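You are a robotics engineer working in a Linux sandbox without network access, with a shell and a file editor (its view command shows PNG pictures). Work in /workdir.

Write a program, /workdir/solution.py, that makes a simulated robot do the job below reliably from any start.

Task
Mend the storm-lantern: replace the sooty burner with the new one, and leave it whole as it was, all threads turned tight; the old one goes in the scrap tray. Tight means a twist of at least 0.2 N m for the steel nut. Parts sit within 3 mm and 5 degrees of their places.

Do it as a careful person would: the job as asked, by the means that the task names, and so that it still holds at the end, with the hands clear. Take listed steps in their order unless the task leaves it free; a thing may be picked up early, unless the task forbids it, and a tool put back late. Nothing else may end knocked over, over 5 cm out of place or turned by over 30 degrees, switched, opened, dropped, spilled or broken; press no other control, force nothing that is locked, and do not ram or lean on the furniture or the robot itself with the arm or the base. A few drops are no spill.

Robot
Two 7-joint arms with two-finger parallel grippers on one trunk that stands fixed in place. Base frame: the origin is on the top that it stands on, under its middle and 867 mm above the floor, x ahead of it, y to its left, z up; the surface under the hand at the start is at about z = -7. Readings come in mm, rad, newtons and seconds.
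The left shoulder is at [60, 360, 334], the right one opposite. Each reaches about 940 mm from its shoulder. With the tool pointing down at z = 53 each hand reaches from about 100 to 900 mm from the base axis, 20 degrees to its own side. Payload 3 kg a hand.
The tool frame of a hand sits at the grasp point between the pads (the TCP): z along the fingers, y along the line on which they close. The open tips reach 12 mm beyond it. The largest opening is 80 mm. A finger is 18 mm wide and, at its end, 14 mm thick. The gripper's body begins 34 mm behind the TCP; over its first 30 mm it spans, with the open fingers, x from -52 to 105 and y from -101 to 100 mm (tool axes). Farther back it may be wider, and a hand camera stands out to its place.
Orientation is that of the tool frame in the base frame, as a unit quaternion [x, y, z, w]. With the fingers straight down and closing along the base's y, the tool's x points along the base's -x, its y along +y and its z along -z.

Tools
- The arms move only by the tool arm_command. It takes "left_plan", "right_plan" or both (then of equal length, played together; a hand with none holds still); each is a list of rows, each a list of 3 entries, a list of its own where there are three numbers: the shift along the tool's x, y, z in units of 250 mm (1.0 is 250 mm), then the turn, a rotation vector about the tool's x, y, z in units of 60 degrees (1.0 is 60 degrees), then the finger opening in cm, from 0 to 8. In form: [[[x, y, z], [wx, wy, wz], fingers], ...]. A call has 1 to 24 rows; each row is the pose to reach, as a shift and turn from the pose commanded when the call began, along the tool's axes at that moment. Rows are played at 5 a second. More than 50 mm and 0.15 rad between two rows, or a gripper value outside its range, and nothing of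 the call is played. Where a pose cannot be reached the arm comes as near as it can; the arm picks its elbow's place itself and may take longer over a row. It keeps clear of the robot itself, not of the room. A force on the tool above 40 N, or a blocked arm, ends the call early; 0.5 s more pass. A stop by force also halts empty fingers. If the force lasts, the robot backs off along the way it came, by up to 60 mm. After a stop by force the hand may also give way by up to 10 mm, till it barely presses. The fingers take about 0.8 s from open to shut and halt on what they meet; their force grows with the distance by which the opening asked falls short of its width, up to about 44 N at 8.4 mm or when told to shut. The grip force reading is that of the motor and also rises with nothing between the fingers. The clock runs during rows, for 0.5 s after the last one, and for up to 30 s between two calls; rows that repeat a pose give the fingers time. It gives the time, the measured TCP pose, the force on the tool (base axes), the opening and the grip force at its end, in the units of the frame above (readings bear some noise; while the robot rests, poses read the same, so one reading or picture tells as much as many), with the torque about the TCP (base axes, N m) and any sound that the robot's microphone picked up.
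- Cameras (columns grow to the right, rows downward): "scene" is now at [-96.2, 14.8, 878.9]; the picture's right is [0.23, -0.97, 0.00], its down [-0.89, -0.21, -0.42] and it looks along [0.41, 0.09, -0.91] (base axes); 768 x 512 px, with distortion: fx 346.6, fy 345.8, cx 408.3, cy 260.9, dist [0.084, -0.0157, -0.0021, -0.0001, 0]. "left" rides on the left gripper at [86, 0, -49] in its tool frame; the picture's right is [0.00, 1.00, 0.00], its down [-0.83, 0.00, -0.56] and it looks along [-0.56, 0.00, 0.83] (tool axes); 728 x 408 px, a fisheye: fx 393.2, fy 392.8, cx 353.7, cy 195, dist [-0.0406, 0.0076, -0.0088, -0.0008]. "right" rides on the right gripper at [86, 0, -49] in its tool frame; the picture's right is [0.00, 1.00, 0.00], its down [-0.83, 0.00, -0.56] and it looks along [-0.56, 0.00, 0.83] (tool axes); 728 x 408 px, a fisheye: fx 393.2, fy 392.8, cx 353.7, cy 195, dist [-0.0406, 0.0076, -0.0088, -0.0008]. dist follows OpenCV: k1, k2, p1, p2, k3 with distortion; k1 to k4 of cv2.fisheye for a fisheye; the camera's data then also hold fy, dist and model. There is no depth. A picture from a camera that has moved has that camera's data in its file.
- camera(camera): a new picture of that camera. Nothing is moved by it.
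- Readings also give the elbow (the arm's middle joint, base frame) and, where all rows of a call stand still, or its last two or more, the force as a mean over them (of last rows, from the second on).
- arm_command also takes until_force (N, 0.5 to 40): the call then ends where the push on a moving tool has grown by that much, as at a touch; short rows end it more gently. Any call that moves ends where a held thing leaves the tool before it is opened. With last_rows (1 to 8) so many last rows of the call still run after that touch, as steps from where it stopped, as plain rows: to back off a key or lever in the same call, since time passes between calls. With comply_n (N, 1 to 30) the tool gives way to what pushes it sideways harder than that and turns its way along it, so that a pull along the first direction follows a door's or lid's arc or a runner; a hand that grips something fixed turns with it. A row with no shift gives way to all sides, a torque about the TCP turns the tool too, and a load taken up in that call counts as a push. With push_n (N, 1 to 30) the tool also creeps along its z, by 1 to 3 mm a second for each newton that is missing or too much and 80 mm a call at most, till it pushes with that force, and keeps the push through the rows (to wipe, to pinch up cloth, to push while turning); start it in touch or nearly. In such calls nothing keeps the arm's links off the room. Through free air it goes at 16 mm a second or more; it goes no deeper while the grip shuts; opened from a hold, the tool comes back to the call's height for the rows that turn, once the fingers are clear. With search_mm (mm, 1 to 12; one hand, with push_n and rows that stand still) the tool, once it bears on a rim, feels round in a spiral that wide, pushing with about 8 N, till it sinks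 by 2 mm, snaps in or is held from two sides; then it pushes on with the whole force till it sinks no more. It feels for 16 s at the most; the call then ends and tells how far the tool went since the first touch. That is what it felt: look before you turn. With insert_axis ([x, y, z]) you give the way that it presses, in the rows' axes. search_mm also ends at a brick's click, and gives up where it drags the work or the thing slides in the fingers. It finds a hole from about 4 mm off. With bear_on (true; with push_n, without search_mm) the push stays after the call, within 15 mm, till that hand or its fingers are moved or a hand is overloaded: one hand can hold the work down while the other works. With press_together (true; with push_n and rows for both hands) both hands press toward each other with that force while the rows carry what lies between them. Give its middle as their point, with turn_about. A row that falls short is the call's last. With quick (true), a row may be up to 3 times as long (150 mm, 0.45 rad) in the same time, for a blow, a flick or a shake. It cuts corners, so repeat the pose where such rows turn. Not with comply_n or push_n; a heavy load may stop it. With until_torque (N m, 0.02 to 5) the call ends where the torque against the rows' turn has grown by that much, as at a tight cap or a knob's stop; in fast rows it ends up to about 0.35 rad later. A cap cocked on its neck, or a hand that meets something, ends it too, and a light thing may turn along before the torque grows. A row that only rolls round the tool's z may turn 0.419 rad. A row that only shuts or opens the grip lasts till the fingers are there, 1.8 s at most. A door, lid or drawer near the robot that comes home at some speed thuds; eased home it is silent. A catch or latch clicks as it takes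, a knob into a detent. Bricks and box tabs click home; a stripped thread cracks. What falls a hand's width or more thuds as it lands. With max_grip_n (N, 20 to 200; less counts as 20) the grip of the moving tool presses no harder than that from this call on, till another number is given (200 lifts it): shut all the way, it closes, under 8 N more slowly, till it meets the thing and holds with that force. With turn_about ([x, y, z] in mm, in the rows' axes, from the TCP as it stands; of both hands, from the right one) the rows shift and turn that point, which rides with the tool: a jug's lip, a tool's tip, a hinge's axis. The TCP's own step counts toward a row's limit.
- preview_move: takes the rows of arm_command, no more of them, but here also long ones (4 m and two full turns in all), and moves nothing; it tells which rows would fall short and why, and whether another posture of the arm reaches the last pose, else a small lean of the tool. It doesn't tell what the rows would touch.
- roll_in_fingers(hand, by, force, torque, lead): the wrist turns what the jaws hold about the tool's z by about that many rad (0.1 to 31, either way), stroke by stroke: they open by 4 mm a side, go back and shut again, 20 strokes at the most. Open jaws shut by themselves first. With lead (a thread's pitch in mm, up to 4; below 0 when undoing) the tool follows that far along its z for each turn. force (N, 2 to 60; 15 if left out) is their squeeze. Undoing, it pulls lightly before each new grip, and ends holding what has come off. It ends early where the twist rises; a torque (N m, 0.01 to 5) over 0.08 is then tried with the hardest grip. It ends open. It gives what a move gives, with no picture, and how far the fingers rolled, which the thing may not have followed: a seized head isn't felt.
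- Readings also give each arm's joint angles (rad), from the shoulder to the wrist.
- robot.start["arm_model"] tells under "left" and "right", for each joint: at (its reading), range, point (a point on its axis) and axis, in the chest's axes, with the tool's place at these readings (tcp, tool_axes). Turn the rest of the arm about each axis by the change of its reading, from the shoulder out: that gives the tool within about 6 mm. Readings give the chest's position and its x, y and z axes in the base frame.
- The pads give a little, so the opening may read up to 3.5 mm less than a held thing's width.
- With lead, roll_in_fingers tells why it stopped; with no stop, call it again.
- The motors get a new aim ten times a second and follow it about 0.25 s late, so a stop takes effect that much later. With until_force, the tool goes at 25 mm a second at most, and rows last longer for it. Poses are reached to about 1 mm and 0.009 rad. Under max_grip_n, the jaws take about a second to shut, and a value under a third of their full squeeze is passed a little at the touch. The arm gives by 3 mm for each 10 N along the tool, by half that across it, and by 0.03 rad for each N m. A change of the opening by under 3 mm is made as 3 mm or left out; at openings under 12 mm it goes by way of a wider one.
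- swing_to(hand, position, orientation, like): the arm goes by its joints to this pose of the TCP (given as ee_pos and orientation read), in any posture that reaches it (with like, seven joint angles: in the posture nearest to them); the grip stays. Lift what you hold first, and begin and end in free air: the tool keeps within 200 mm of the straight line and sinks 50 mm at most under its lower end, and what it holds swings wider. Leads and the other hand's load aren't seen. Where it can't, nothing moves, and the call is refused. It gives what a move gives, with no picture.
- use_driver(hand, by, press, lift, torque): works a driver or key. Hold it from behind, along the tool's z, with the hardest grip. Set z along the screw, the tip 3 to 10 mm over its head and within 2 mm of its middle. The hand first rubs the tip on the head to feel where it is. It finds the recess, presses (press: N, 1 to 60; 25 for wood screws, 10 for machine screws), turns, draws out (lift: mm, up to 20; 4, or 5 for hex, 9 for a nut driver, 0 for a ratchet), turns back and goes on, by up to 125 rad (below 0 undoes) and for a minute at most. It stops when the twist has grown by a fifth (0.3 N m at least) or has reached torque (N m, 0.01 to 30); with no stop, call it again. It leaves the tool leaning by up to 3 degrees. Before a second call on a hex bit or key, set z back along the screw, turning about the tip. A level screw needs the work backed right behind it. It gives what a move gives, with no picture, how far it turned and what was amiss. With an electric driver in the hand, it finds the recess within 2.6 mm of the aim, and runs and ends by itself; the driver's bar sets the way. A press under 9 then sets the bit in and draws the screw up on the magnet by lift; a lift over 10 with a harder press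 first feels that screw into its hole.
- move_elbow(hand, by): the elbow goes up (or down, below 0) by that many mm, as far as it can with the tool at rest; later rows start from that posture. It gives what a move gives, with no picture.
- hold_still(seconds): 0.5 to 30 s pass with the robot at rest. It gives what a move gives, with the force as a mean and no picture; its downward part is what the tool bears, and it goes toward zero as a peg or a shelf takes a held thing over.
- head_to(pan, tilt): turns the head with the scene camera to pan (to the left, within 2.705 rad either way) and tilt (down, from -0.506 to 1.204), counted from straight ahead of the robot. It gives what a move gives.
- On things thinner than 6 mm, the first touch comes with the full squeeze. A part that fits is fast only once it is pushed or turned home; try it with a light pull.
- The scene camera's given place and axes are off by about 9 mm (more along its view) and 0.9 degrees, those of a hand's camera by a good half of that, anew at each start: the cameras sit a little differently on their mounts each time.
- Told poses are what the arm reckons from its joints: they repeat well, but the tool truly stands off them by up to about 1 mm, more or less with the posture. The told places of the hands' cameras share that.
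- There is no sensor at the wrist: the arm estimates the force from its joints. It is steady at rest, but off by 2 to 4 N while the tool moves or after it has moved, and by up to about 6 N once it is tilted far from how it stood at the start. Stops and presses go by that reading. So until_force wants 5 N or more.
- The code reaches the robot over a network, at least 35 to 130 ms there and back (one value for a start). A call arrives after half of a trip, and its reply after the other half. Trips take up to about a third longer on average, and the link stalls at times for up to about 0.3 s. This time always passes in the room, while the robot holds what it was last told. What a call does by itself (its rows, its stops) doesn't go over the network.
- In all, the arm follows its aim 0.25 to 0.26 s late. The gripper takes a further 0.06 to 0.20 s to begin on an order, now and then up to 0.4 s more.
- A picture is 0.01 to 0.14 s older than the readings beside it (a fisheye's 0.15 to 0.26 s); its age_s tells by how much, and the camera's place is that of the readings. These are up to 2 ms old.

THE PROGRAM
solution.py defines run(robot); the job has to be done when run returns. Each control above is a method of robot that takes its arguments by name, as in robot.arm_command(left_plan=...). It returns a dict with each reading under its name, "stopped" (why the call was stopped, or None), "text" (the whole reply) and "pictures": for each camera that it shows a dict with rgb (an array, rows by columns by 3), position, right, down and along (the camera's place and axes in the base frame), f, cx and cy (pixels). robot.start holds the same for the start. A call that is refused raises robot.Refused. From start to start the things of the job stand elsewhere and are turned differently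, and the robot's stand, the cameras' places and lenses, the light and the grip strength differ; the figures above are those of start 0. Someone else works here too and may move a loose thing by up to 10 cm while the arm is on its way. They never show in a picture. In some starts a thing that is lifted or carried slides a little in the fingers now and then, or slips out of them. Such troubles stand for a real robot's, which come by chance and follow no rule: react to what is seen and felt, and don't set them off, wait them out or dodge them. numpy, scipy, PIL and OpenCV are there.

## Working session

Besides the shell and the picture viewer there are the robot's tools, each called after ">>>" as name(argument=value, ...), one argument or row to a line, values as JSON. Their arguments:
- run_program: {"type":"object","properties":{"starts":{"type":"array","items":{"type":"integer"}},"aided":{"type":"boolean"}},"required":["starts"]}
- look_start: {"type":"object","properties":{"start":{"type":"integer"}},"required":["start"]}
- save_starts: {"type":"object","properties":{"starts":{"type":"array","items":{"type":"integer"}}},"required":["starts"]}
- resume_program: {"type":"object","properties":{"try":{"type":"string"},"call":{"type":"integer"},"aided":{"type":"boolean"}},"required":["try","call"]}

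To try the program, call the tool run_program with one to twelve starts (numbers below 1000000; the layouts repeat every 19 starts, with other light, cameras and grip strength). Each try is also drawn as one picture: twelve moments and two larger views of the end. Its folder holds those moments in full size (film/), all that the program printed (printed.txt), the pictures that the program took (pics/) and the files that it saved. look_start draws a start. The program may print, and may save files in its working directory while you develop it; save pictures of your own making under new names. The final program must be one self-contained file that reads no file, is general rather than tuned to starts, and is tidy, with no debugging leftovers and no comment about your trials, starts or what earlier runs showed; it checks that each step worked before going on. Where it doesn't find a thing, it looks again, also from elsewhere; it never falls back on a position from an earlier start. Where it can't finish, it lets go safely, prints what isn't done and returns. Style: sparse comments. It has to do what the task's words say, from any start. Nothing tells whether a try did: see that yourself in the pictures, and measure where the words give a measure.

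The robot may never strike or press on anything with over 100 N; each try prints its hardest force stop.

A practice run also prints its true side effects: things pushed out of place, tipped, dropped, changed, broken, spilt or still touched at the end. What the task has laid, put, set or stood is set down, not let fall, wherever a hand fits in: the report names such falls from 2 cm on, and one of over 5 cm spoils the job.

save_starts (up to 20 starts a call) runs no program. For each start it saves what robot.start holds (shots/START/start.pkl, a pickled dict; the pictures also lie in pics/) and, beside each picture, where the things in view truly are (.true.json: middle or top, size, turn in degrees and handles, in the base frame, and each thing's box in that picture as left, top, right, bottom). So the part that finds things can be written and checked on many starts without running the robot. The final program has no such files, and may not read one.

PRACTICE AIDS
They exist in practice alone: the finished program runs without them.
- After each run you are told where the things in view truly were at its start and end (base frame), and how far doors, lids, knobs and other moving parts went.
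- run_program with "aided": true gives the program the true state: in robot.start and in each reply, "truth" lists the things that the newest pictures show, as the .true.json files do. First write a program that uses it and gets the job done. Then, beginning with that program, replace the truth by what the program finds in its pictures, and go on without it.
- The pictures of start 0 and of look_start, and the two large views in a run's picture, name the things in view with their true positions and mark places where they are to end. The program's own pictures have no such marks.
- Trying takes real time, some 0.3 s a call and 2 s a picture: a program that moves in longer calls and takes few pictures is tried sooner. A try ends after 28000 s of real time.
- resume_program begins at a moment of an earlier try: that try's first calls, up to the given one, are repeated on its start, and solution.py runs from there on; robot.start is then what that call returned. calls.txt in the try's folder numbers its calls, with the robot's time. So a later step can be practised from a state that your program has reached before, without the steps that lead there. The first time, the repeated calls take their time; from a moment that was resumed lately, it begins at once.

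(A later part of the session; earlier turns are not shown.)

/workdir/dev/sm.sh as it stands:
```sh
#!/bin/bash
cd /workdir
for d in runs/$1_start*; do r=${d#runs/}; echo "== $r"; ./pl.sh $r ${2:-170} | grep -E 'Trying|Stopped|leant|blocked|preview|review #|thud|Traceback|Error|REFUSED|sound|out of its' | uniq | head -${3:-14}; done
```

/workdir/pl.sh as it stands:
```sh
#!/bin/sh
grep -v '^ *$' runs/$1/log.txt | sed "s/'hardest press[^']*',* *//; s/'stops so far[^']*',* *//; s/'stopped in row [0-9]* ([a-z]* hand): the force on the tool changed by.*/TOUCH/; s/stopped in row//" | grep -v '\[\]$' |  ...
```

>>> run_program(
  starts=[69,72,75,87,78,59,63,54,58,65],
  aided=true,
)

```text
start 69: the program ran to its end; ended at 1241 s after 745 calls; force stops 0; side effects: none; picture: runs/026_start69/film.png
truly, at the start (base frame, mm): red lantern tank middle [237.0, -95.0, 96.0], turned -56.0 degrees; new burner middle [188.0, 38.0, 26.0], turned 54.0 degrees; glass chimney middle [237.0, -95.0, 107.0], turned -56.0 degrees; red lantern hood middle [237.0, -95.0, 176.0], turned -56.0 degrees; steel nut middle [206.0, -49.0, 176.0], turned -56.0 degrees; steel nut middle [267.0, -141.0, 176.0], turned -56.0 degrees; sooty burner middle [237.0, -95.0, 65.0], turned -56.0 degrees; scrap top [289.0, -254.0, 7.0], turned 78.0 degrees; nut cracker lever middle [680.0, -25.0, 201.0], turned to -75.0 degrees (shut -75.0, open 4.0); filter tap middle [677.0, -585.0, 182.0], turned to 0.0 degrees (shut 0.0, open 90.0); soda bottle middle [606.0, -252.0, 94.0], turned -80.0 degrees; mug middle [529.0, -517.0, 40.0], turned -60.0 degrees; pressing cup middle [646.0, 243.0, 196.0], slid to 82.0 (shut 0.0, open 82.0); soda maker head middle [790.0, -340.0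, 320.0], turned to 80.0 degrees (shut 0.0, open 80.0); pecan middle [598.0, -127.0, 5.0], turned 0.0 degrees; nut cracker middle [627.0, -35.0, 32.0], turned -80.0 degrees
truly, at the end (base frame, mm): red lantern tank middle [236.0, -97.0, 96.0], turned -57.0 degrees; new burner middle [236.0, -98.0, 65.0], turned -147.0 degrees; glass chimney middle [235.0, -98.0, 107.0], turned -151.0 degrees; red lantern hood middle [235.0, -97.0, 176.0], turned -58.0 degrees; steel nut middle [206.0, -51.0, 176.0], turned -56.0 degrees; steel nut middle [265.0, -143.0, 176.0], turned -100.0 degrees; sooty burner middle [289.0, -255.0, 30.0], turned -95.0 degrees; scrap top [289.0, -254.0, 7.0], turned 78.0 degrees; water jug middle [509.0, -707.0, 69.0], turned 70.0 degrees; wind-up lamp switch middle [662.0, -771.0, 127.0], turned to -11.0 degrees (shut -11.0, open 11.0); filter tap middle [677.0, -585.0, 182.0], turned to 0.0 degrees (shut 0.0, open 90.0)
truly, parts that move: nut cracker lever turns from -75 (shut) to 4 (open) degrees: -75 at the start, -75 to -75 on the way, -75 at the end; filter tap turns from 0 (shut) to 90 (open) degrees: 0 at the start, 0 to 0 on the way, 0 at the end; pressing cup slides from 0 (shut) to 82 (open) mm: 82 at the start, 82 to 82 on the way, 82 at the end; soda maker head turns from 0 (shut) to 80 (open) degrees: 80 at the start, 80 to 80 on the way, 80 at the end; wind-up lamp switch turns from -11 (shut) to 11 (open) degrees: -11 at the start, -11 to -11 on the way, -11 at the end

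start 72: the program ran to its end; ended at 1434 s after 871 calls; force stops 0; side effects: none; picture: runs/026_start72/film.png
truly, at the start (base frame, mm): red lantern tank middle [230.0, 151.0, 92.0], turned -105.0 degrees; new burner middle [366.0, 363.0, 6.0], turned 18.0 degrees; glass chimney middle [230.0, 151.0, 103.0], turned -105.0 degrees; red lantern hood middle [230.0, 151.0, 172.0], turned -105.0 degrees; steel nut middle [244.0, 205.0, 172.0], turned -105.0 degrees; steel nut middle [216.0, 98.0, 172.0], turned -105.0 degrees; sooty burner middle [230.0, 151.0, 61.0], turned -105.0 degrees; scrap top [270.0, -164.0, 3.0], turned -89.0 degrees; soda maker head middle [716.0, -193.0, 316.0], turned to 80.0 degrees (shut 0.0, open 80.0); nut cracker lever middle [680.0, 139.0, 196.0], turned to -75.0 degrees (shut -75.0, open 4.0); soda bottle middle [557.0, -65.0, 90.0], turned -93.0 degrees; gas button middle [771.0, -195.0, 325.0], slid to -0.0 (shut 0.0, open 5.0); pressing cup middle [709.0, 408.0, 192.0], slid to 82.0 (shut 0.0, open 82.0); orange half middle [459.0, 480.0, 21.0], turned -93.0 degrees; orange half middle [522.0, 439.0, 21.0], turned -93.0 degrees; orange half middle [525.0, 514.0, 21.0], turned -93.0 degrees
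truly, at the end (base frame, mm): red lantern tank middle [234.0, 152.0, 92.0], turned -107.0 degrees; new burner middle [234.0, 151.0, 61.0], turned 155.0 degrees; glass chimney middle [234.0, 152.0, 103.0], turned -119.0 degrees; red lantern hood middle [234.0, 151.0, 172.0], turned -107.0 degrees; steel nut middle [250.0, 205.0, 172.0], turned 49.0 degrees; steel nut middle [218.0, 99.0, 172.0], turned -156.0 degrees; sooty burner middle [272.0, -159.0, 24.0], turned -88.0 degrees; scrap top [267.0, -165.0, 3.0], turned -89.0 degrees; wind-up lamp switch middle [494.0, -583.0, 123.0], turned to -11.0 degrees (shut -11.0, open 11.0); lamp crank middle [487.0, -719.0, 39.0], turned to -0.0 degrees (shut 0.0, open 360.0); coffee caddy middle [395.0, 663.0, 33.0], turned -93.0 degrees; coffee bean jar middle [529.0, 747.0, 40.0], turned -93.0 degrees; wind-up lamp middle [492.0, -613.0, 55.0], turned -93.0 degrees
truly, parts that move: soda maker head turns from 0 (shut) to 80 (open) degrees: 80 at the start, 80 to 80 on the way, 80 at the end; nut cracker lever turns from -75 (shut) to 4 (open) degrees: -75 at the start, -75 to -75 on the way, -75 at the end; gas button slides from 0 (shut) to 5 (open) mm: -0 at the start, -0 to -0 on the way, -0 at the end; pressing cup slides from 0 (shut) to 82 (open) mm: 82 at the start, 82 to 82 on the way, 82 at the end; wind-up lamp switch turns from -11 (shut) to 11 (open) degrees: -11 at the start, -11 to -11 on the way, -11 at the end; filter tap turns from 0 (shut) to 90 (open) degrees: 0 at the start, 0 to 0 on the way, 0 at the end; lamp crank turns from 0 (shut) to 360 (open) degrees: -0 at the start, -0 to -0 on the way, -0 at the end

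start 75: the program ran to its end; ended at 1359 s after 765 calls; force stops 0; side effects: none; picture: runs/026_start75/film.png
truly, at the start (base frame, mm): red lantern tank middle [249.0, 109.0, 96.0], turned -90.0 degrees; new burner middle [279.0, 414.0, 26.0], turned -107.0 degrees; glass chimney middle [249.0, 109.0, 107.0], turned -90.0 degrees; red lantern hood middle [249.0, 109.0, 176.0], turned -90.0 degrees; steel nut middle [249.0, 164.0, 176.0], turned -90.0 degrees; steel nut middle [249.0, 54.0, 176.0], turned -90.0 degrees; sooty burner middle [249.0, 109.0, 65.0], turned -90.0 degrees; scrap top [273.0, -91.0, 7.0], turned -93.0 degrees; soda maker head middle [707.0, -104.0, 320.0], turned to 80.0 degrees (shut 0.0, open 80.0); gas button middle [762.0, -107.0, 329.0], slid to -0.0 (shut 0.0, open 5.0); filter top middle [680.0, -323.0, 344.0], turned -93.0 degrees; soda maker middle [699.0, -103.0, 159.0], turned -93.0 degrees; soda bottle middle [548.0, 24.0, 94.0], turned -93.0 degrees; nut cracker lever middle [672.0, 228.0, 201.0], turned to -75.0 degrees (shut -75.0, open 4.0); filter crock middle [658.0, -322.0, 214.0], turned -93.0 degrees; filter tap middle [541.0, -316.0, 182.0], turned to 0.0 degrees (shut 0.0, open 90.0)
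truly, at the end (base frame, mm): red lantern tank middle [247.0, 111.0, 96.0], turned -92.0 degrees; new burner middle [247.0, 111.0, 65.0], turned 6.0 degrees; glass chimney middle [247.0, 112.0, 107.0], turned 162.0 degrees; red lantern hood middle [247.0, 112.0, 176.0], turned -92.0 degrees; steel nut middle [249.0, 166.0, 176.0], turned -74.0 degrees; steel nut middle [246.0, 56.0, 176.0], turned -1.0 degrees; sooty burner middle [273.0, -90.0, 30.0], turned 4.0 degrees; scrap top [272.0, -91.0, 7.0], turned -93.0 degrees; coffee caddy middle [390.0, 753.0, 37.0], turned -93.0 degrees; wind-up lamp switch middle [482.0, -493.0, 127.0], turned to -11.0 degrees (shut -11.0, open 11.0); lamp crank middle [474.0, -629.0, 44.0], turned to -0.0 degrees (shut 0.0, open 360.0); coffee bean jar middle [525.0, 837.0, 44.0], turned -93.0 degrees
truly, parts that move: soda maker head turns from 0 (shut) to 80 (open) degrees: 80 at the start, 80 to 80 on the way, 80 at the end; gas button slides from 0 (shut) to 5 (open) mm: -0 at the start, -0 to -0 on the way, -0 at the end; nut cracker lever turns from -75 (shut) to 4 (open) degrees: -75 at the start, -75 to -75 on the way, -75 at the end; filter tap turns from 0 (shut) to 90 (open) degrees: 0 at the start, 0 to 0 on the way, 0 at the end; pressing cup slides from 0 (shut) to 82 (open) mm: 82 at the start, 82 to 82 on the way, 82 at the end; wind-up lamp switch turns from -11 (shut) to 11 (open) degrees: -11 at the start, -11 to -11 on the way, -11 at the end; lamp crank turns from 0 (shut) to 360 (open) degrees: -0 at the start, -0 to -0 on the way, -0 at the end

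start 87: the program ran to its end; ended at 1385 s after 802 calls; force stops 0; side effects: none; picture: runs/026_start87/film.png
truly, at the start (base frame, mm): red lantern tank middle [260.0, 55.0, 100.0], turned -79.0 degrees; new burner middle [367.0, 315.0, 14.0], turned -12.0 degrees; glass chimney middle [260.0, 55.0, 111.0], turned -79.0 degrees; red lantern hood middle [260.0, 55.0, 180.0], turned -79.0 degrees; steel nut middle [250.0, 109.0, 180.0], turned -79.0 degrees; steel nut middle [271.0, 1.0, 180.0], turned -79.0 degrees; sooty burner middle [260.0, 55.0, 69.0], turned -79.0 degrees; scrap top [309.0, -89.0, 11.0], turned -84.0 degrees; filter top middle [753.0, -300.0, 348.0], turned -82.0 degrees; soda maker head middle [738.0, -80.0, 324.0], turned to 80.0 degrees (shut 0.0, open 80.0); gas button middle [792.0, -73.0, 332.0], slid to -0.0 (shut 0.0, open 5.0); filter tap middle [615.0, -320.0, 185.0], turned to 0.0 degrees (shut 0.0, open 90.0); filter crock middle [731.0, -304.0, 218.0], turned -82.0 degrees; nut cracker lever middle [642.0, 239.0, 204.0], turned to -75.0 degrees (shut -75.0, open 4.0); filter stand middle [761.0, -299.0, 71.0], turned -82.0 degrees; pressing cup middle [621.0, 509.0, 200.0], slid to 82.0 (shut 0.0, open 82.0)
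truly, at the end (base frame, mm): red lantern tank middle [257.0, 61.0, 100.0], turned -86.0 degrees; new burner middle [257.0, 61.0, 69.0], turned 139.0 degrees; glass chimney middle [257.0, 60.0, 111.0], turned 162.0 degrees; red lantern hood middle [257.0, 61.0, 180.0], turned -87.0 degrees; steel nut middle [254.0, 116.0, 180.0], turned -80.0 degrees; steel nut middle [261.0, 6.0, 180.0], turned 55.0 degrees; sooty burner middle [313.0, -86.0, 32.0], turned 134.0 degrees; scrap top [310.0, -89.0, 11.0], turned -84.0 degrees; coffee bean jar middle [382.0, 809.0, 48.0], turned -82.0 degrees; pressing cup middle [621.0, 509.0, 200.0], slid to 82.0 (shut 0.0, open 82.0); coffee caddy middle [266.0, 702.0, 41.0], turned -82.0 degrees
truly, parts that move: soda maker head turns from 0 (shut) to 80 (open) degrees: 80 at the start, 80 to 80 on the way, 80 at the end; gas button slides from 0 (shut) to 5 (open) mm: -0 at the start, -0 to -0 on the way, -0 at the end; filter tap turns from 0 (shut) to 90 (open) degrees: 0 at the start, 0 to 0 on the way, 0 at the end; nut cracker lever turns from -75 (shut) to 4 (open) degrees: -75 at the start, -75 to -75 on the way, -75 at the end; pressing cup slides from 0 (shut) to 82 (open) mm: 82 at the start, 82 to 82 on the way, 82 at the end; wind-up lamp switch turns from -11 (shut) to 11 (open) degrees: -11 at the start, -11 to -11 on the way, -11 at the end; lamp crank turns from 0 (shut) to 360 (open) degrees: -0 at the start, -0 to -0 on the way, -0 at the end

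start 78: the program ran to its end; ended at 1205 s after 754 calls; force stops 0; side effects: none; picture: runs/026_start78/film.png
truly, at the start (base frame, mm): red lantern tank middle [234.0, -165.0, 100.0], turned -130.0 degrees; new burner middle [218.0, 16.0, 31.0], turned 145.0 degrees; glass chimney middle [234.0, -165.0, 112.0], turned -130.0 degrees; red lantern hood middle [234.0, -165.0, 180.0], turned -130.0 degrees; steel nut middle [270.0, -123.0, 180.0], turned -130.0 degrees; steel nut middle [199.0, -208.0, 180.0], turned -130.0 degrees; sooty burner middle [234.0, -165.0, 70.0], turned -130.0 degrees; scrap top [276.0, -361.0, 12.0], turned -88.0 degrees; nut cracker lever middle [675.0, 0.0, 205.0], turned to -75.0 degrees (shut -75.0, open 4.0); soda maker head middle [751.0, -326.0, 325.0], turned to 80.0 degrees (shut 0.0, open 80.0); soda bottle middle [577.0, -218.0, 99.0], turned -86.0 degrees; pressing cup middle [671.0, 270.0, 200.0], slid to 82.0 (shut 0.0, open 82.0); nut cracker middle [621.0, -5.0, 36.0], turned -86.0 degrees; filter tap middle [613.0, -557.0, 186.0], turned to 0.0 degrees (shut 0.0, open 90.0); pecan middle [628.0, -89.0, 9.0], turned -6.0 degrees; pecan middle [583.0, -93.0, 9.0], turned -6.0 degrees
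truly, at the end (base frame, mm): red lantern tank middle [235.0, -167.0, 100.0], turned -130.0 degrees; new burner middle [235.0, -167.0, 70.0], turned 100.0 degrees; glass chimney middle [235.0, -168.0, 112.0], turned -132.0 degrees; red lantern hood middle [235.0, -167.0, 180.0], turned -130.0 degrees; steel nut middle [270.0, -125.0, 180.0], turned -83.0 degrees; steel nut middle [200.0, -209.0, 180.0], turned -66.0 degrees; sooty burner middle [278.0, -362.0, 35.0], turned 175.0 degrees; scrap top [277.0, -362.0, 12.0], turned -88.0 degrees; wind-up lamp switch middle [578.0, -740.0, 132.0], turned to -11.0 degrees (shut -11.0, open 11.0); water jug middle [432.0, -660.0, 74.0], turned 64.0 degrees; filter tap middle [613.0, -557.0, 186.0], turned to 0.0 degrees (shut 0.0, open 90.0); wind-up lamp middle [579.0, -770.0, 64.0], turned -86.0 degrees
truly, parts that move: nut cracker lever turns from -75 (shut) to 4 (open) degrees: -75 at the start, -75 to -75 on the way, -75 at the end; soda maker head turns from 0 (shut) to 80 (open) degrees: 80 at the start, 80 to 80 on the way, 80 at the end; pressing cup slides from 0 (shut) to 82 (open) mm: 82 at the start, 82 to 82 on the way, 82 at the end; filter tap turns from 0 (shut) to 90 (open) degrees: 0 at the start, 0 to 0 on the way, 0 at the end; wind-up lamp switch turns from -11 (shut) to 11 (open) degrees: -11 at the start, -11 to -11 on the way, -11 at the end

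start 59: the program ran to its end; ended at 1180 s after 733 calls; force stops 0; side effects: none; picture: runs/026_start59/film.png
truly, at the start (base frame, mm): red lantern tank middle [234.0, -165.0, 98.0], turned -130.0 degrees; new burner middle [218.0, 16.0, 28.0], turned 145.0 degrees; glass chimney middle [234.0, -165.0, 109.0], turned -130.0 degrees; red lantern hood middle [234.0, -165.0, 178.0], turned -130.0 degrees; steel nut middle [270.0, -123.0, 178.0], turned -130.0 degrees; steel nut middle [199.0, -208.0, 178.0], turned -130.0 degrees; sooty burner middle [234.0, -165.0, 67.0], turned -130.0 degrees; scrap top [276.0, -361.0, 9.0], turned -88.0 degrees; nut cracker lever middle [675.0, 0.0, 202.0], turned to -75.0 degrees (shut -75.0, open 4.0); filter tap middle [613.0, -557.0, 183.0], turned to 0.0 degrees (shut 0.0, open 90.0); filter top middle [753.0, -546.0, 346.0], turned -86.0 degrees; soda maker head middle [751.0, -326.0, 322.0], turned to 80.0 degrees (shut 0.0, open 80.0); pressing cup middle [671.0, 270.0, 198.0], slid to 82.0 (shut 0.0, open 82.0); water jug middle [432.0, -660.0, 71.0], turned 64.0 degrees; soda bottle middle [577.0, -218.0, 96.0], turned -86.0 degrees; filter crock middle [730.0, -548.0, 216.0], turned -86.0 degrees
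truly, at the end (base frame, mm): red lantern tank middle [236.0, -167.0, 98.0], turned -132.0 degrees; new burner middle [236.0, -167.0, 67.0], turned 163.0 degrees; glass chimney middle [236.0, -168.0, 109.0], turned -133.0 degrees; red lantern hood middle [237.0, -167.0, 178.0], turned -132.0 degrees; steel nut middle [273.0, -126.0, 178.0], turned -95.0 degrees; steel nut middle [199.0, -208.0, 178.0], turned -54.0 degrees; sooty burner middle [276.0, -362.0, 32.0], turned 175.0 degrees; scrap top [277.0, -362.0, 9.0], turned -88.0 degrees; wind-up lamp switch middle [578.0, -740.0, 129.0], turned to -11.0 degrees (shut -11.0, open 11.0); water jug middle [432.0, -660.0, 71.0], turned 64.0 degrees; filter tap middle [613.0, -557.0, 183.0], turned to 0.0 degrees (shut 0.0, open 90.0); wind-up lamp middle [579.0, -770.0, 61.0], turned -86.0 degrees
truly, parts that move: nut cracker lever turns from -75 (shut) to 4 (open) degrees: -75 at the start, -75 to -75 on the way, -75 at the end; filter tap turns from 0 (shut) to 90 (open) degrees: 0 at the start, 0 to 0 on the way, 0 at the end; soda maker head turns from 0 (shut) to 80 (open) degrees: 80 at the start, 80 to 80 on the way, 80 at the end; pressing cup slides from 0 (shut) to 82 (open) mm: 82 at the start, 82 to 82 on the way, 82 at the end; wind-up lamp switch turns from -11 (shut) to 11 (open) degrees: -11 at the start, -11 to -11 on the way, -11 at the end

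start 63: the program ran to its end; ended at 1226 s after 738 calls; force stops 0; side effects: none; picture: runs/026_start63/film.png
truly, at the start (base frame, mm): red lantern tank middle [292.0, -80.0, 95.0], turned -91.0 degrees; new burner middle [214.0, 108.0, 26.0], turned 67.0 degrees; glass chimney middle [292.0, -80.0, 107.0], turned -91.0 degrees; red lantern hood middle [292.0, -80.0, 175.0], turned -91.0 degrees; steel nut middle [293.0, -25.0, 175.0], turned -91.0 degrees; steel nut middle [291.0, -135.0, 175.0], turned -91.0 degrees; sooty burner middle [292.0, -80.0, 64.0], turned -91.0 degrees; scrap top [363.0, -280.0, 7.0], turned -80.0 degrees; nut cracker lever middle [655.0, 83.0, 200.0], turned to -75.0 degrees (shut -75.0, open 4.0); filter tap middle [652.0, -476.0, 181.0], turned to 0.0 degrees (shut 0.0, open 90.0); soda maker head middle [765.0, -232.0, 320.0], turned to 80.0 degrees (shut 0.0, open 80.0); mug middle [504.0, -409.0, 40.0], turned -60.0 degrees; scrap tray middle [363.0, -280.0, 14.0], turned -80.0 degrees; soda bottle middle [581.0, -144.0, 94.0], turned -80.0 degrees; pressing cup middle [622.0, 352.0, 195.0], slid to 82.0 (shut 0.0, open 82.0); filter top middle [790.0, -451.0, 344.0], turned -80.0 degrees
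truly, at the end (base frame, mm): red lantern tank middle [291.0, -81.0, 95.0], turned -93.0 degrees; new burner middle [291.0, -81.0, 64.0], turned 10.0 degrees; glass chimney middle [290.0, -82.0, 107.0], turned 179.0 degrees; red lantern hood middle [291.0, -82.0, 175.0], turned -93.0 degrees; steel nut middle [293.0, -26.0, 175.0], turned -9.0 degrees; steel nut middle [288.0, -136.0, 175.0], turned -94.0 degrees; sooty burner middle [362.0, -281.0, 30.0], turned -164.0 degrees; scrap top [363.0, -280.0, 7.0], turned -80.0 degrees; wind-up lamp switch middle [636.0, -662.0, 126.0], turned to -11.0 degrees (shut -11.0, open 11.0); water jug middle [483.0, -598.0, 69.0], turned 70.0 degrees; coffee bean jar middle [371.0, 641.0, 44.0], turned -80.0 degrees
truly, parts that move: nut cracker lever turns from -75 (shut) to 4 (open) degrees: -75 at the start, -75 to -75 on the way, -75 at the end; filter tap turns from 0 (shut) to 90 (open) degrees: 0 at the start, 0 to 0 on the way, 0 at the end; soda maker head turns from 0 (shut) to 80 (open) degrees: 80 at the start, 80 to 80 on the way, 80 at the end; pressing cup slides from 0 (shut) to 82 (open) mm: 82 at the start, 82 to 82 on the way, 82 at the end; gas button slides from 0 (shut) to 5 (open) mm: -0 at the start, -0 to -0 on the way, -0 at the end; wind-up lamp switch turns from -11 (shut) to 11 (open) degrees: -11 at the start, -11 to -11 on the way, -11 at the end

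start 54: the program ran to its end; ended at 2319 s after 1490 calls; force stops 0; side effects: none; picture: runs/026_start54/film.png
truly, at the start (base frame, mm): red lantern tank middle [293.0, 372.0, 92.0], turned -96.0 degrees; new burner middle [438.0, 532.0, 14.0], turned -75.0 degrees; glass chimney middle [293.0, 372.0, 104.0], turned -96.0 degrees; red lantern hood middle [293.0, 372.0, 172.0], turned -96.0 degrees; steel nut middle [299.0, 427.0, 172.0], turned -96.0 degrees; steel nut middle [287.0, 317.0, 172.0], turned -96.0 degrees; sooty burner middle [293.0, 372.0, 61.0], turned -96.0 degrees; scrap top [302.0, 125.0, 4.0], turned -96.0 degrees; soda maker head middle [699.0, -4.0, 317.0], turned to 80.0 degrees (shut 0.0, open 80.0); gas button middle [753.0, -12.0, 325.0], slid to -0.0 (shut 0.0, open 5.0); filter top middle [651.0, -220.0, 341.0], turned -99.0 degrees; filter tap middle [513.0, -199.0, 178.0], turned to 0.0 degrees (shut 0.0, open 90.0); soda bottle middle [553.0, 139.0, 91.0], turned -99.0 degrees; filter crock middle [629.0, -216.0, 211.0], turned -99.0 degrees; nut cracker lever middle [697.0, 330.0, 197.0], turned to -75.0 degrees (shut -75.0, open 4.0); soda maker middle [691.0, -3.0, 156.0], turned -99.0 degrees
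truly, at the end (base frame, mm): red lantern tank middle [298.0, 379.0, 92.0], turned -89.0 degrees; new burner middle [298.0, 378.0, 61.0], turned -145.0 degrees; glass chimney middle [298.0, 379.0, 104.0], turned -97.0 degrees; red lantern hood middle [298.0, 378.0, 172.0], turned -89.0 degrees; steel nut middle [297.0, 434.0, 172.0], turned -176.0 degrees; steel nut middle [299.0, 324.0, 172.0], turned 16.0 degrees; sooty burner middle [304.0, 123.0, 27.0], turned -72.0 degrees; scrap top [304.0, 124.0, 4.0], turned -96.0 degrees; coffee caddy middle [468.0, 880.0, 33.0], turned -99.0 degrees
truly, parts that move: soda maker head turns from 0 (shut) to 80 (open) degrees: 80 at the start, 80 to 80 on the way, 80 at the end; gas button slides from 0 (shut) to 5 (open) mm: -0 at the start, -0 to -0 on the way, -0 at the end; filter tap turns from 0 (shut) to 90 (open) degrees: 0 at the start, 0 to 0 on the way, 0 at the end; nut cracker lever turns from -75 (shut) to 4 (open) degrees: -75 at the start, -75 to -75 on the way, -75 at the end; wind-up lamp switch turns from -11 (shut) to 11 (open) degrees: -11 at the start, -11 to -11 on the way, -11 at the end; lamp crank turns from 0 (shut) to 360 (open) degrees: -0 at the start, -0 to -0 on the way, -0 at the end; kitchen scale tare button slides from 0 (shut) to 2 (open) mm: -0 at the start, -0 to -0 on the way, -0 at the end; pressing cup slides from 0 (shut) to 82 (open) mm: 82 at the start, 82 to 82 on the way, 82 at the end

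start 58: the program ran to its end; ended at 1165 s after 710 calls; force stops 0; side effects: none; picture: runs/026_start58/film.png
truly, at the start (base frame, mm): red lantern tank middle [248.0, -30.0, 98.0], turned -102.0 degrees; new burner middle [302.0, 185.0, 28.0], turned -39.0 degrees; glass chimney middle [248.0, -30.0, 109.0], turned -102.0 degrees; red lantern hood middle [248.0, -30.0, 178.0], turned -102.0 degrees; steel nut middle [259.0, 24.0, 178.0], turned -102.0 degrees; steel nut middle [237.0, -84.0, 178.0], turned -102.0 degrees; sooty burner middle [248.0, -30.0, 67.0], turned -102.0 degrees; scrap top [240.0, -207.0, 9.0], turned -110.0 degrees; nut cracker lever middle [660.0, 17.0, 202.0], turned to -75.0 degrees (shut -75.0, open 4.0); pressing cup middle [647.0, 287.0, 198.0], slid to 82.0 (shut 0.0, open 82.0); soda maker head middle [746.0, -306.0, 322.0], turned to 80.0 degrees (shut 0.0, open 80.0); filter tap middle [615.0, -541.0, 183.0], turned to 0.0 degrees (shut 0.0, open 90.0); filter top middle [754.0, -526.0, 346.0], turned -84.0 degrees; tumbler middle [601.0, 151.0, 39.0], turned -84.0 degrees; gas button middle [801.0, -300.0, 330.0], slid to -0.0 (shut 0.0, open 5.0); mug middle [472.0, -463.0, 42.0], turned -64.0 degrees
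truly, at the end (base frame, mm): red lantern tank middle [250.0, -30.0, 98.0], turned -107.0 degrees; new burner middle [249.0, -30.0, 67.0], turned -80.0 degrees; glass chimney middle [250.0, -29.0, 109.0], turned 95.0 degrees; red lantern hood middle [250.0, -30.0, 178.0], turned -107.0 degrees; steel nut middle [266.0, 23.0, 178.0], turned -135.0 degrees; steel nut middle [234.0, -82.0, 178.0], turned -75.0 degrees; sooty burner middle [240.0, -208.0, 32.0], turned -14.0 degrees; scrap top [240.0, -208.0, 9.0], turned -110.0 degrees; wind-up lamp switch middle [585.0, -725.0, 129.0], turned to -11.0 degrees (shut -11.0, open 11.0); water jug middle [438.0, -650.0, 71.0], turned 66.0 degrees; filter tap middle [615.0, -541.0, 183.0], turned to 0.0 degrees (shut 0.0, open 90.0); wind-up lamp middle [588.0, -755.0, 61.0], turned -84.0 degrees
truly, parts that move: nut cracker lever turns from -75 (shut) to 4 (open) degrees: -75 at the start, -75 to -75 on the way, -75 at the end; pressing cup slides from 0 (shut) to 82 (open) mm: 82 at the start, 82 to 82 on the way, 82 at the end; soda maker head turns from 0 (shut) to 80 (open) degrees: 80 at the start, 80 to 80 on the way, 80 at the end; filter tap turns from 0 (shut) to 90 (open) degrees: 0 at the start, 0 to 0 on the way, 0 at the end; gas button slides from 0 (shut) to 5 (open) mm: -0 at the start, -0 to -0 on the way, -0 at the end; wind-up lamp switch turns from -11 (shut) to 11 (open) degrees: -11 at the start, -11 to -11 on the way, -11 at the end

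start 65: the program ran to its end; ended at 1600 s after 893 calls; force stops 0; side effects: none; picture: runs/026_start65/film.png
truly, at the start (base frame, mm): red lantern tank middle [276.0, 38.0, 93.0], turned -91.0 degrees; new burner middle [171.0, 290.0, 23.0], turned 152.0 degrees; glass chimney middle [276.0, 38.0, 104.0], turned -91.0 degrees; red lantern hood middle [276.0, 38.0, 173.0], turned -91.0 degrees; steel nut middle [276.0, 93.0, 173.0], turned -91.0 degrees; steel nut middle [275.0, -17.0, 173.0], turned -91.0 degrees; sooty burner middle [276.0, 38.0, 62.0], turned -91.0 degrees; scrap top [331.0, -131.0, 4.0], turned -83.0 degrees; nut cracker lever middle [645.0, 214.0, 197.0], turned to -75.0 degrees (shut -75.0, open 4.0); soda maker head middle [735.0, -108.0, 317.0], turned to 80.0 degrees (shut 0.0, open 80.0); filter top middle [747.0, -328.0, 341.0], turned -83.0 degrees; filter tap middle [608.0, -345.0, 178.0], turned to 0.0 degrees (shut 0.0, open 90.0); gas button middle [790.0, -101.0, 325.0], slid to -0.0 (shut 0.0, open 5.0); pressing cup middle [628.0, 484.0, 193.0], slid to 82.0 (shut 0.0, open 82.0); filter crock middle [724.0, -331.0, 211.0], turned -83.0 degrees; mug middle [464.0, -268.0, 37.0], turned -63.0 degrees
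truly, at the end (base frame, mm): red lantern tank middle [276.0, 38.0, 93.0], turned -94.0 degrees; new burner middle [277.0, 38.0, 62.0], turned -69.0 degrees; glass chimney middle [277.0, 39.0, 104.0], turned -98.0 degrees; red lantern hood middle [277.0, 38.0, 173.0], turned -94.0 degrees; steel nut middle [280.0, 93.0, 173.0], turned 86.0 degrees; steel nut middle [273.0, -17.0, 173.0], turned -89.0 degrees; sooty burner middle [335.0, -129.0, 25.0], turned -166.0 degrees; scrap top [332.0, -132.0, 4.0], turned -83.0 degrees; coffee bean jar middle [395.0, 788.0, 41.0], turned -83.0 degrees; coffee caddy middle [277.0, 683.0, 33.0], turned -83.0 degrees
truly, parts that move: nut cracker lever turns from -75 (shut) to 4 (open) degrees: -75 at the start, -75 to -75 on the way, -75 at the end; soda maker head turns from 0 (shut) to 80 (open) degrees: 80 at the start, 80 to 80 on the way, 80 at the end; filter tap turns from 0 (shut) to 90 (open) degrees: 0 at the start, 0 to 0 on the way, 0 at the end; gas button slides from 0 (shut) to 5 (open) mm: -0 at the start, -0 to -0 on the way, -0 at the end; pressing cup slides from 0 (shut) to 82 (open) mm: 82 at the start, 82 to 82 on the way, 82 at the end; wind-up lamp switch turns from -11 (shut) to 11 (open) degrees: -11 at the start, -11 to -11 on the way, -11 at the end; lamp crank turns from 0 (shut) to 360 (open) degrees: -0 at the start, -0 to -0 on the way, -0 at the end
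```

```bash
cd /workdir && dev/sm.sh 026 160 12 | head -150; grep -E 'FAULTS|DROP' runs/026_*/log.txt | cut -c1-200 | head -40
```

```text
== 026_start54
Trying again: the hand met something
Trying again: the nut has not followed its thread
2303.8 review #1485 new burner [298 378 61] err [1. -0.1 0.1] s0.49
2303.8 review #1486 new burner [298 378 61] err [1. -0.2 -0.] s0.49
== 026_start58
1153.6 review #706 new burner [249 -30 67] err [0.8 -0.4 -1.4] s0.41
1153.6 review #707 new burner [249 -30 67] err [0.6 -0.8 -1.2] s0.46
== 026_start59
1168.8 review #728 new burner [236 -167 67] err [0.6 -1.5 -0.6] s0.50
1168.8 review #729 new burner [236 -167 67] err [0.6 -1.4 -0.7] s0.49
== 026_start63
1215.0 review #734 new burner [291 -81 64] err [0.3 0.3 -1.] s0.44
1215.0 review #735 new burner [291 -81 64] err [0.2 0.3 -1.] s0.45
== 026_start65
 661.9 #359 right [341.8 -125.7 56.8] f [-0.1, -1.4, 0.9] ['the right wrist leant on something, up to 18 N', ' 4 (right hand): the arm was blocked; the commande
Trying again: 4 (right hand): the arm was blocked; the commanded pose is now the measured one
Trying again: the new burner is not where it was
Trying again: the new burner left the fingers
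1588.2 review #888 new burner [277 38 62] err [-1. 0.4 -1.4] s0.44
1588.2 review #889 new burner [277 38 62] err [-0.5 0.1 -1.3] s0.47
== 026_start69
1229.7 review #740 new burner [236 -98 65] err [-0.2 -0.3 -0.7] s0.44
1229.7 review #741 new burner [236 -98 65] err [0.5 0.2 -1.1] s0.45
== 026_start72
Trying again: the chimney left the fingers
Trying again: the sooty burner has moved
1421.7 review #866 new burner [234 151 61] err [-0. 0.1 -1.1] s0.48
1421.7 review #867 new burner [234 151 61] err [0.1 0.6 -1.5] s0.45
== 026_start75
Trying again: the nut is not where it was
1346.7 review #760 new burner [247 111 65] err [-0.7 0.7 -0.] s0.34
1346.7 review #761 new burner [247 111 65] err [-0.7 0.2 -0.5] s0.45
== 026_start78
Trying again: the hood is not where it was
1191.0 review #749 new burner [235 -167 70] err [-0.7 -1.6 -1.2] s0.34
1191.0 review #750 new burner [235 -167 70] err [-1. -1.2 -1.2] s0.36
== 026_start87
Trying again: the hood is not where it was
1372.6 review #797 new burner [257 61 69] err [-0.5 -0.1 -1.1] s0.44
1372.6 review #798 new burner [257 61 69] err [-0.5 -0.1 -1.1] s0.45
runs/026_start54/log.txt: 209.4 FAULTS []
runs/026_start58/log.txt: 304.2 FAULTS []
runs/026_start59/log.txt: 322.8 FAULTS []
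runs/026_start63/log.txt: 199.6 FAULTS []
runs/026_start65/log.txt: 197.7 FAULTS []
runs/026_start69/log.txt: 190.8 FAULTS []
runs/026_start72/log.txt: 261.7 FAULTS []
runs/026_start75/log.txt: 222.8 FAULTS []
runs/026_start78/log.txt: 319.2 FAULTS []
runs/026_start87/log.txt: 219.0 FAULTS []
```

```bash
cd /workdir && wc -l src/*.py && cat build.sh && cat dev/fault.py && cat dev/plan2.py && cat dev/hook.py
```

```text
  300 src/a_geom.py
  395 src/b_vision.py
  233 src/c_arm.py
  736 src/d_job.py
 1664 total
#!/bin/sh
cd /workdir; cat src/a_geom.py src/b_vision.py src/c_arm.py src/d_job.py "$@" > solution.py; python -m py_compile solution.py

# ======== fault injection (dev only)
FAULT = dict(plan=None, holds={}, at=None)
old_hold, old_plan = Arm.hold, Arm.plan
def hold(arm, part):
    old_hold(arm, part)
    if FAULT['plan'] is None:
        rng = FAULT['rng'] = np.random.default_rng(int(abs(arm.robot.start['pictures']['left']['f']) * 1000))
        FAULT['plan'] = PLAN(rng); say('FAULTS', FAULT['plan'])
    key = part.name.split()[0] + ('-' if norm((part.world - part.goal)[:2, 3]) < 8 else '+')
    FAULT['at'] = None
    if key in FAULT['plan']:
        FAULT['plan'].remove(key); FAULT['at'] = arm.aim[2, 3] + FAULT['rng'].uniform(25, {'nut-': 65, 'hood-': 75}.get(key, 160))
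def plan(arm, poses):
    out = old_plan(arm, poses)
    if FAULT['at'] and isinstance(arm.load, Nut) and arm.aim[2, 3] > 170:
        if 5 < len(poses) < 15 and norm((poses[-1] - arm.aim)[:2, 3]) > 100 and apart(poses[0], arm.aim)[0] < 50:
            k = int(FAULT['rng'].integers(2, len(poses))); say('DROP', arm.load.name, poses[k][:3, 3]); FAULT['at'] = None
            out = old_plan(arm, poses[:k] + [poses[k]] * 5 + poses[k:] + poses[-1:] * 4)
            for row in out[arm.side + '_plan'][k:k + 5]: row[2] = 3.8
    elif FAULT['at'] and arm.load and len(poses) > 1 and apart(poses[0], arm.aim)[0] < 50 and poses[-1][2, 3] > FAULT['at']:
        k = next(k for k, p in enumerate(poses) if p[2, 3] > FAULT['at'])
        p = raised(poses[k], FAULT['at'] - poses[k][2, 3])
        say('DROP', arm.load.name, p[:3, 3]); FAULT['at'] = None
        out = old_plan(arm, poses[:k] + [p] * 5 + poses[k:] + poses[-1:] * 4)
        for row in out[arm.side + '_plan'][k:k + 5]: row[2] = min(arm.load.width + 12, 80) / 10
    return out
Arm.hold, Arm.plan = hold, plan

def PLAN(rng):
    l = STATE['job'].arms[0].robot.start['pictures']['left']
    return [] if (round(float(l['f']),1),round(float(l['cx']),1)) in [(393.2, 353.7), (393.2, 353.7), (393.2, 353.7), (393.2, 353.7), (393.2, 353.7), (393.2, 353.7)] else ['nut-', 'nut+', str(rng.choice(['new+', 'chimney+', 'nut+']))]


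# ======== dev hook
import pickle, time, traceback
np.set_printoptions(precision=1, suppress=True, linewidth=220)
LOG, STATE = [], dict(truth=[], clock=0, t0=time.time())
NAMES = {'lantern': ('red lantern tank', 92.7), 'hood': ('red lantern hood', 21.5), 'nut': ('steel nut', 7.5), 'chimney': ('glass chimney', 55), 'sooty burner': ('sooty burner', 23), 'new burner': ('new burner', 23), 'scrap tray': ('scrap tray', 11), 'burner stand': ('x', 7)}
def err(t):
    n, h = NAMES[t.name]
    if t.pose is None: return t.name + ' None'
    c = carry(t.world, UP * h)
    ts = sorted([x for x in STATE['truth'] if x['name'] == n and 'centre' in x], key=lambda x: norm(c - x['centre']))
    if not ts: return '%s at %s y%.1f t%.0f' % (t.name, c, bearing(t.world[:3, 0]), t.tilt)
    x = ts[0]
    return '%s %s err %s' % (t.name, np.array(x['centre'], int), c - x['centre']) + ('' if t.round else ' yaw %d e%.1f' % (x['yaw'], wrap(bearing(t.world[:3, 0]) - x['yaw'], 180))) + (' tilt %.0f/%d' % (t.tilt, x.get('tilt', 0)) if t.tilt > .6 or x.get('tilt') else '')
import builtins
OUT = open('log.txt', 'w')
def print(*a): builtins.print(*a, file=OUT, flush=True)
def say(*a): print('%6.1f' % STATE['clock'], *a)
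class Spy:
    def __init__(s, r): s.r, s.start, s.Refused, s.n = r, r.start, r.Refused, 0
    def __getattr__(s, name):
        def call(**k):
            s.n += 1
            try: rep = getattr(s.r, name)(**k)
            except s.Refused as e: say('REFUSED', name, str(e)[:150]); raise
            if rep.get('truth'): STATE['truth'] = rep['truth']
            STATE['clock'] = rep.get('clock', STATE['clock']); STATE['n'] = s.n
            if name == 'arm_command':
                side = 'left' if 'left_plan' in k else 'right'
                LOG.append(dict(kind='call', n=s.n, side=side, args=k, rep={a: b for a, b in rep.items() if a != 'pictures'}))
                extra = [l for l in rep['text'].split('\n') if not l.startswith(('clock', 'left_', 'right_', 'chest', 'head ', 'left joints', 'right joints', 'hardest press', 'stops so far'))]
                if extra or rep['stopped']: say('   #%d' % s.n, side, np.array(rep[side + '_ee_pos']), 'f', rep[side + '_wrist_force'], [e[:110] for e in extra])
            if name == 'swing_to': say('   swing', k['hand'][0], np.array(rep[k['hand'] + '_joint angles']), np.array(rep[k['hand'] + '_ee_pos'], int), rep['stopped'] or '')
            if name == 'preview_move' and 'fall short' in rep['text']: say('   preview', rep['text'][:200].replace('\n', ' '))
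            return rep
        return call
def wrap_method(cls, name, after):
    old = getattr(cls, name)
    def new(self, *a, **k):
        out = None
        try:
            out = old(self, *a, **k)
            return out
        finally:
            try: after(self, out, *a, **k)
            except Exception: traceback.print_exc()
    setattr(cls, name, new)
def state():
    j = STATE['job']
    return [(t.name, t.pose, getattr(t.base, 'name', getattr(t.base, 'side', None)), t.lost) for t in j.things]
def on_snap(arm, v):
    STATE['view'] = v
    LOG.append(dict(kind='pic', n=STATE['n'], side=arm.side, lens={k: x for k, x in v.lens.items() if k != 'rgb'}, tool=v.tool, camera=arm.camera.pose, opening=arm.opening, truth=STATE['truth'], before=state()))
def on_watch(j, out, arm, t, *a, **k):
    v = [STATE['view']]; [l for l in LOG if l['kind'] == 'pic'][-1]['after'] = state()
    ts = list(dict.fromkeys([x for x in (t.base, t, arm.load) if isinstance(x, Thing)]))
    say('  watch #%d' % STATE['n'], arm.side[0], ' | '.join('%s s%.2f' % (err(x), match(v, x, [x] + j.others(x))) + (' rel %s' % carry(x.pose, UP * x.height) if x.base else '') for x in ts))
wrap_method(Arm, 'snap', on_snap)
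wrap_method(Handler, 'watch', on_watch)
wrap_method(Handler, '__init__', lambda j, o, *a: STATE.update(job=j))
wrap_method(Handler, 'locate', lambda j, o, t, *a: say(' located #%d' % STATE['n'], 'LOST' * bool(t.lost), err(t), 's%.2f' % match([STATE['view']], t, [t] + j.others(t)) if t.pose is not None else ''))
wrap_method(Repair, 'review', lambda j, o: say(' review #%d' % STATE['n'], err(j.new), 's%.2f' % match([STATE['view']], j.new, j.scene)))
plain_find = find
def find(views, t, *a, **k):
    s = plain_find(views, t, *a, **k); say('  find #%d' % STATE['n'], len(views), 's%.2f' % s, err(t)); return s
wrap_method(Repair, 'calibrate', lambda j, o: say(' calibrated', *[x for arm in j.arms for x in (arm.camera.pose[:3, 3], rotvec(arm.camera.pose))], err(j.lantern)))
wrap_method(Repair, 'attempt', lambda j, o, step: say('DONE #%d' % STATE['n'], getattr(step, 'func', step).__name__, [getattr(a, 'name', a) for a in getattr(step, 'args', [])], 'real %.0f' % (time.time() - STATE['t0'])))
wrap_method(Bench, 'chart', lambda b, o, *a: LOG.append(dict(kind='bench', **vars(b))))
def on_grip(arm, o, part, *a):
    rep = [l for l in LOG if l['kind'] == 'call'][-1]['rep']
    say('  grip #%d' % STATE['n'], arm.side[0], arm.world[:3, 3], 'off', (arm.world - arm.aim)[:3, 3], 'yaw %.0f lean %.0f' % (arm.polar(arm.world)[5], norm(arm.polar(arm.world)[3:5])), 'w', arm.opening, 'gf', rep[arm.side + '_finger_force'], 'f', np.array(rep[arm.side + '_wrist_force']), 'elb %.0f' % rep[arm.side + '_elbow'][2], err(part))
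wrap_method(Arm, 'grip', on_grip)
wrap_method(Arm, 'revolve', lambda arm, o, angle, *a, **k: arm.opening < 28 and say('  turn', angle, 'w', arm.opening, 'tz', arm.twist, [(int(x['centre'][2]), int(x['yaw'])) for x in STATE['truth'] if x['name'] in ('steel nut', 'red lantern tank')]))
wrap_method(Handler, 'fish', lambda j, o, part: say(' FISH #%d' % STATE['n'], err(part)))
plain_run = run
def run(robot):
    try:
        plain_run(Spy(robot))
    except Exception:
        print(traceback.format_exc())
    finally:
        pickle.dump(LOG, open('log.pkl', 'wb'))
```

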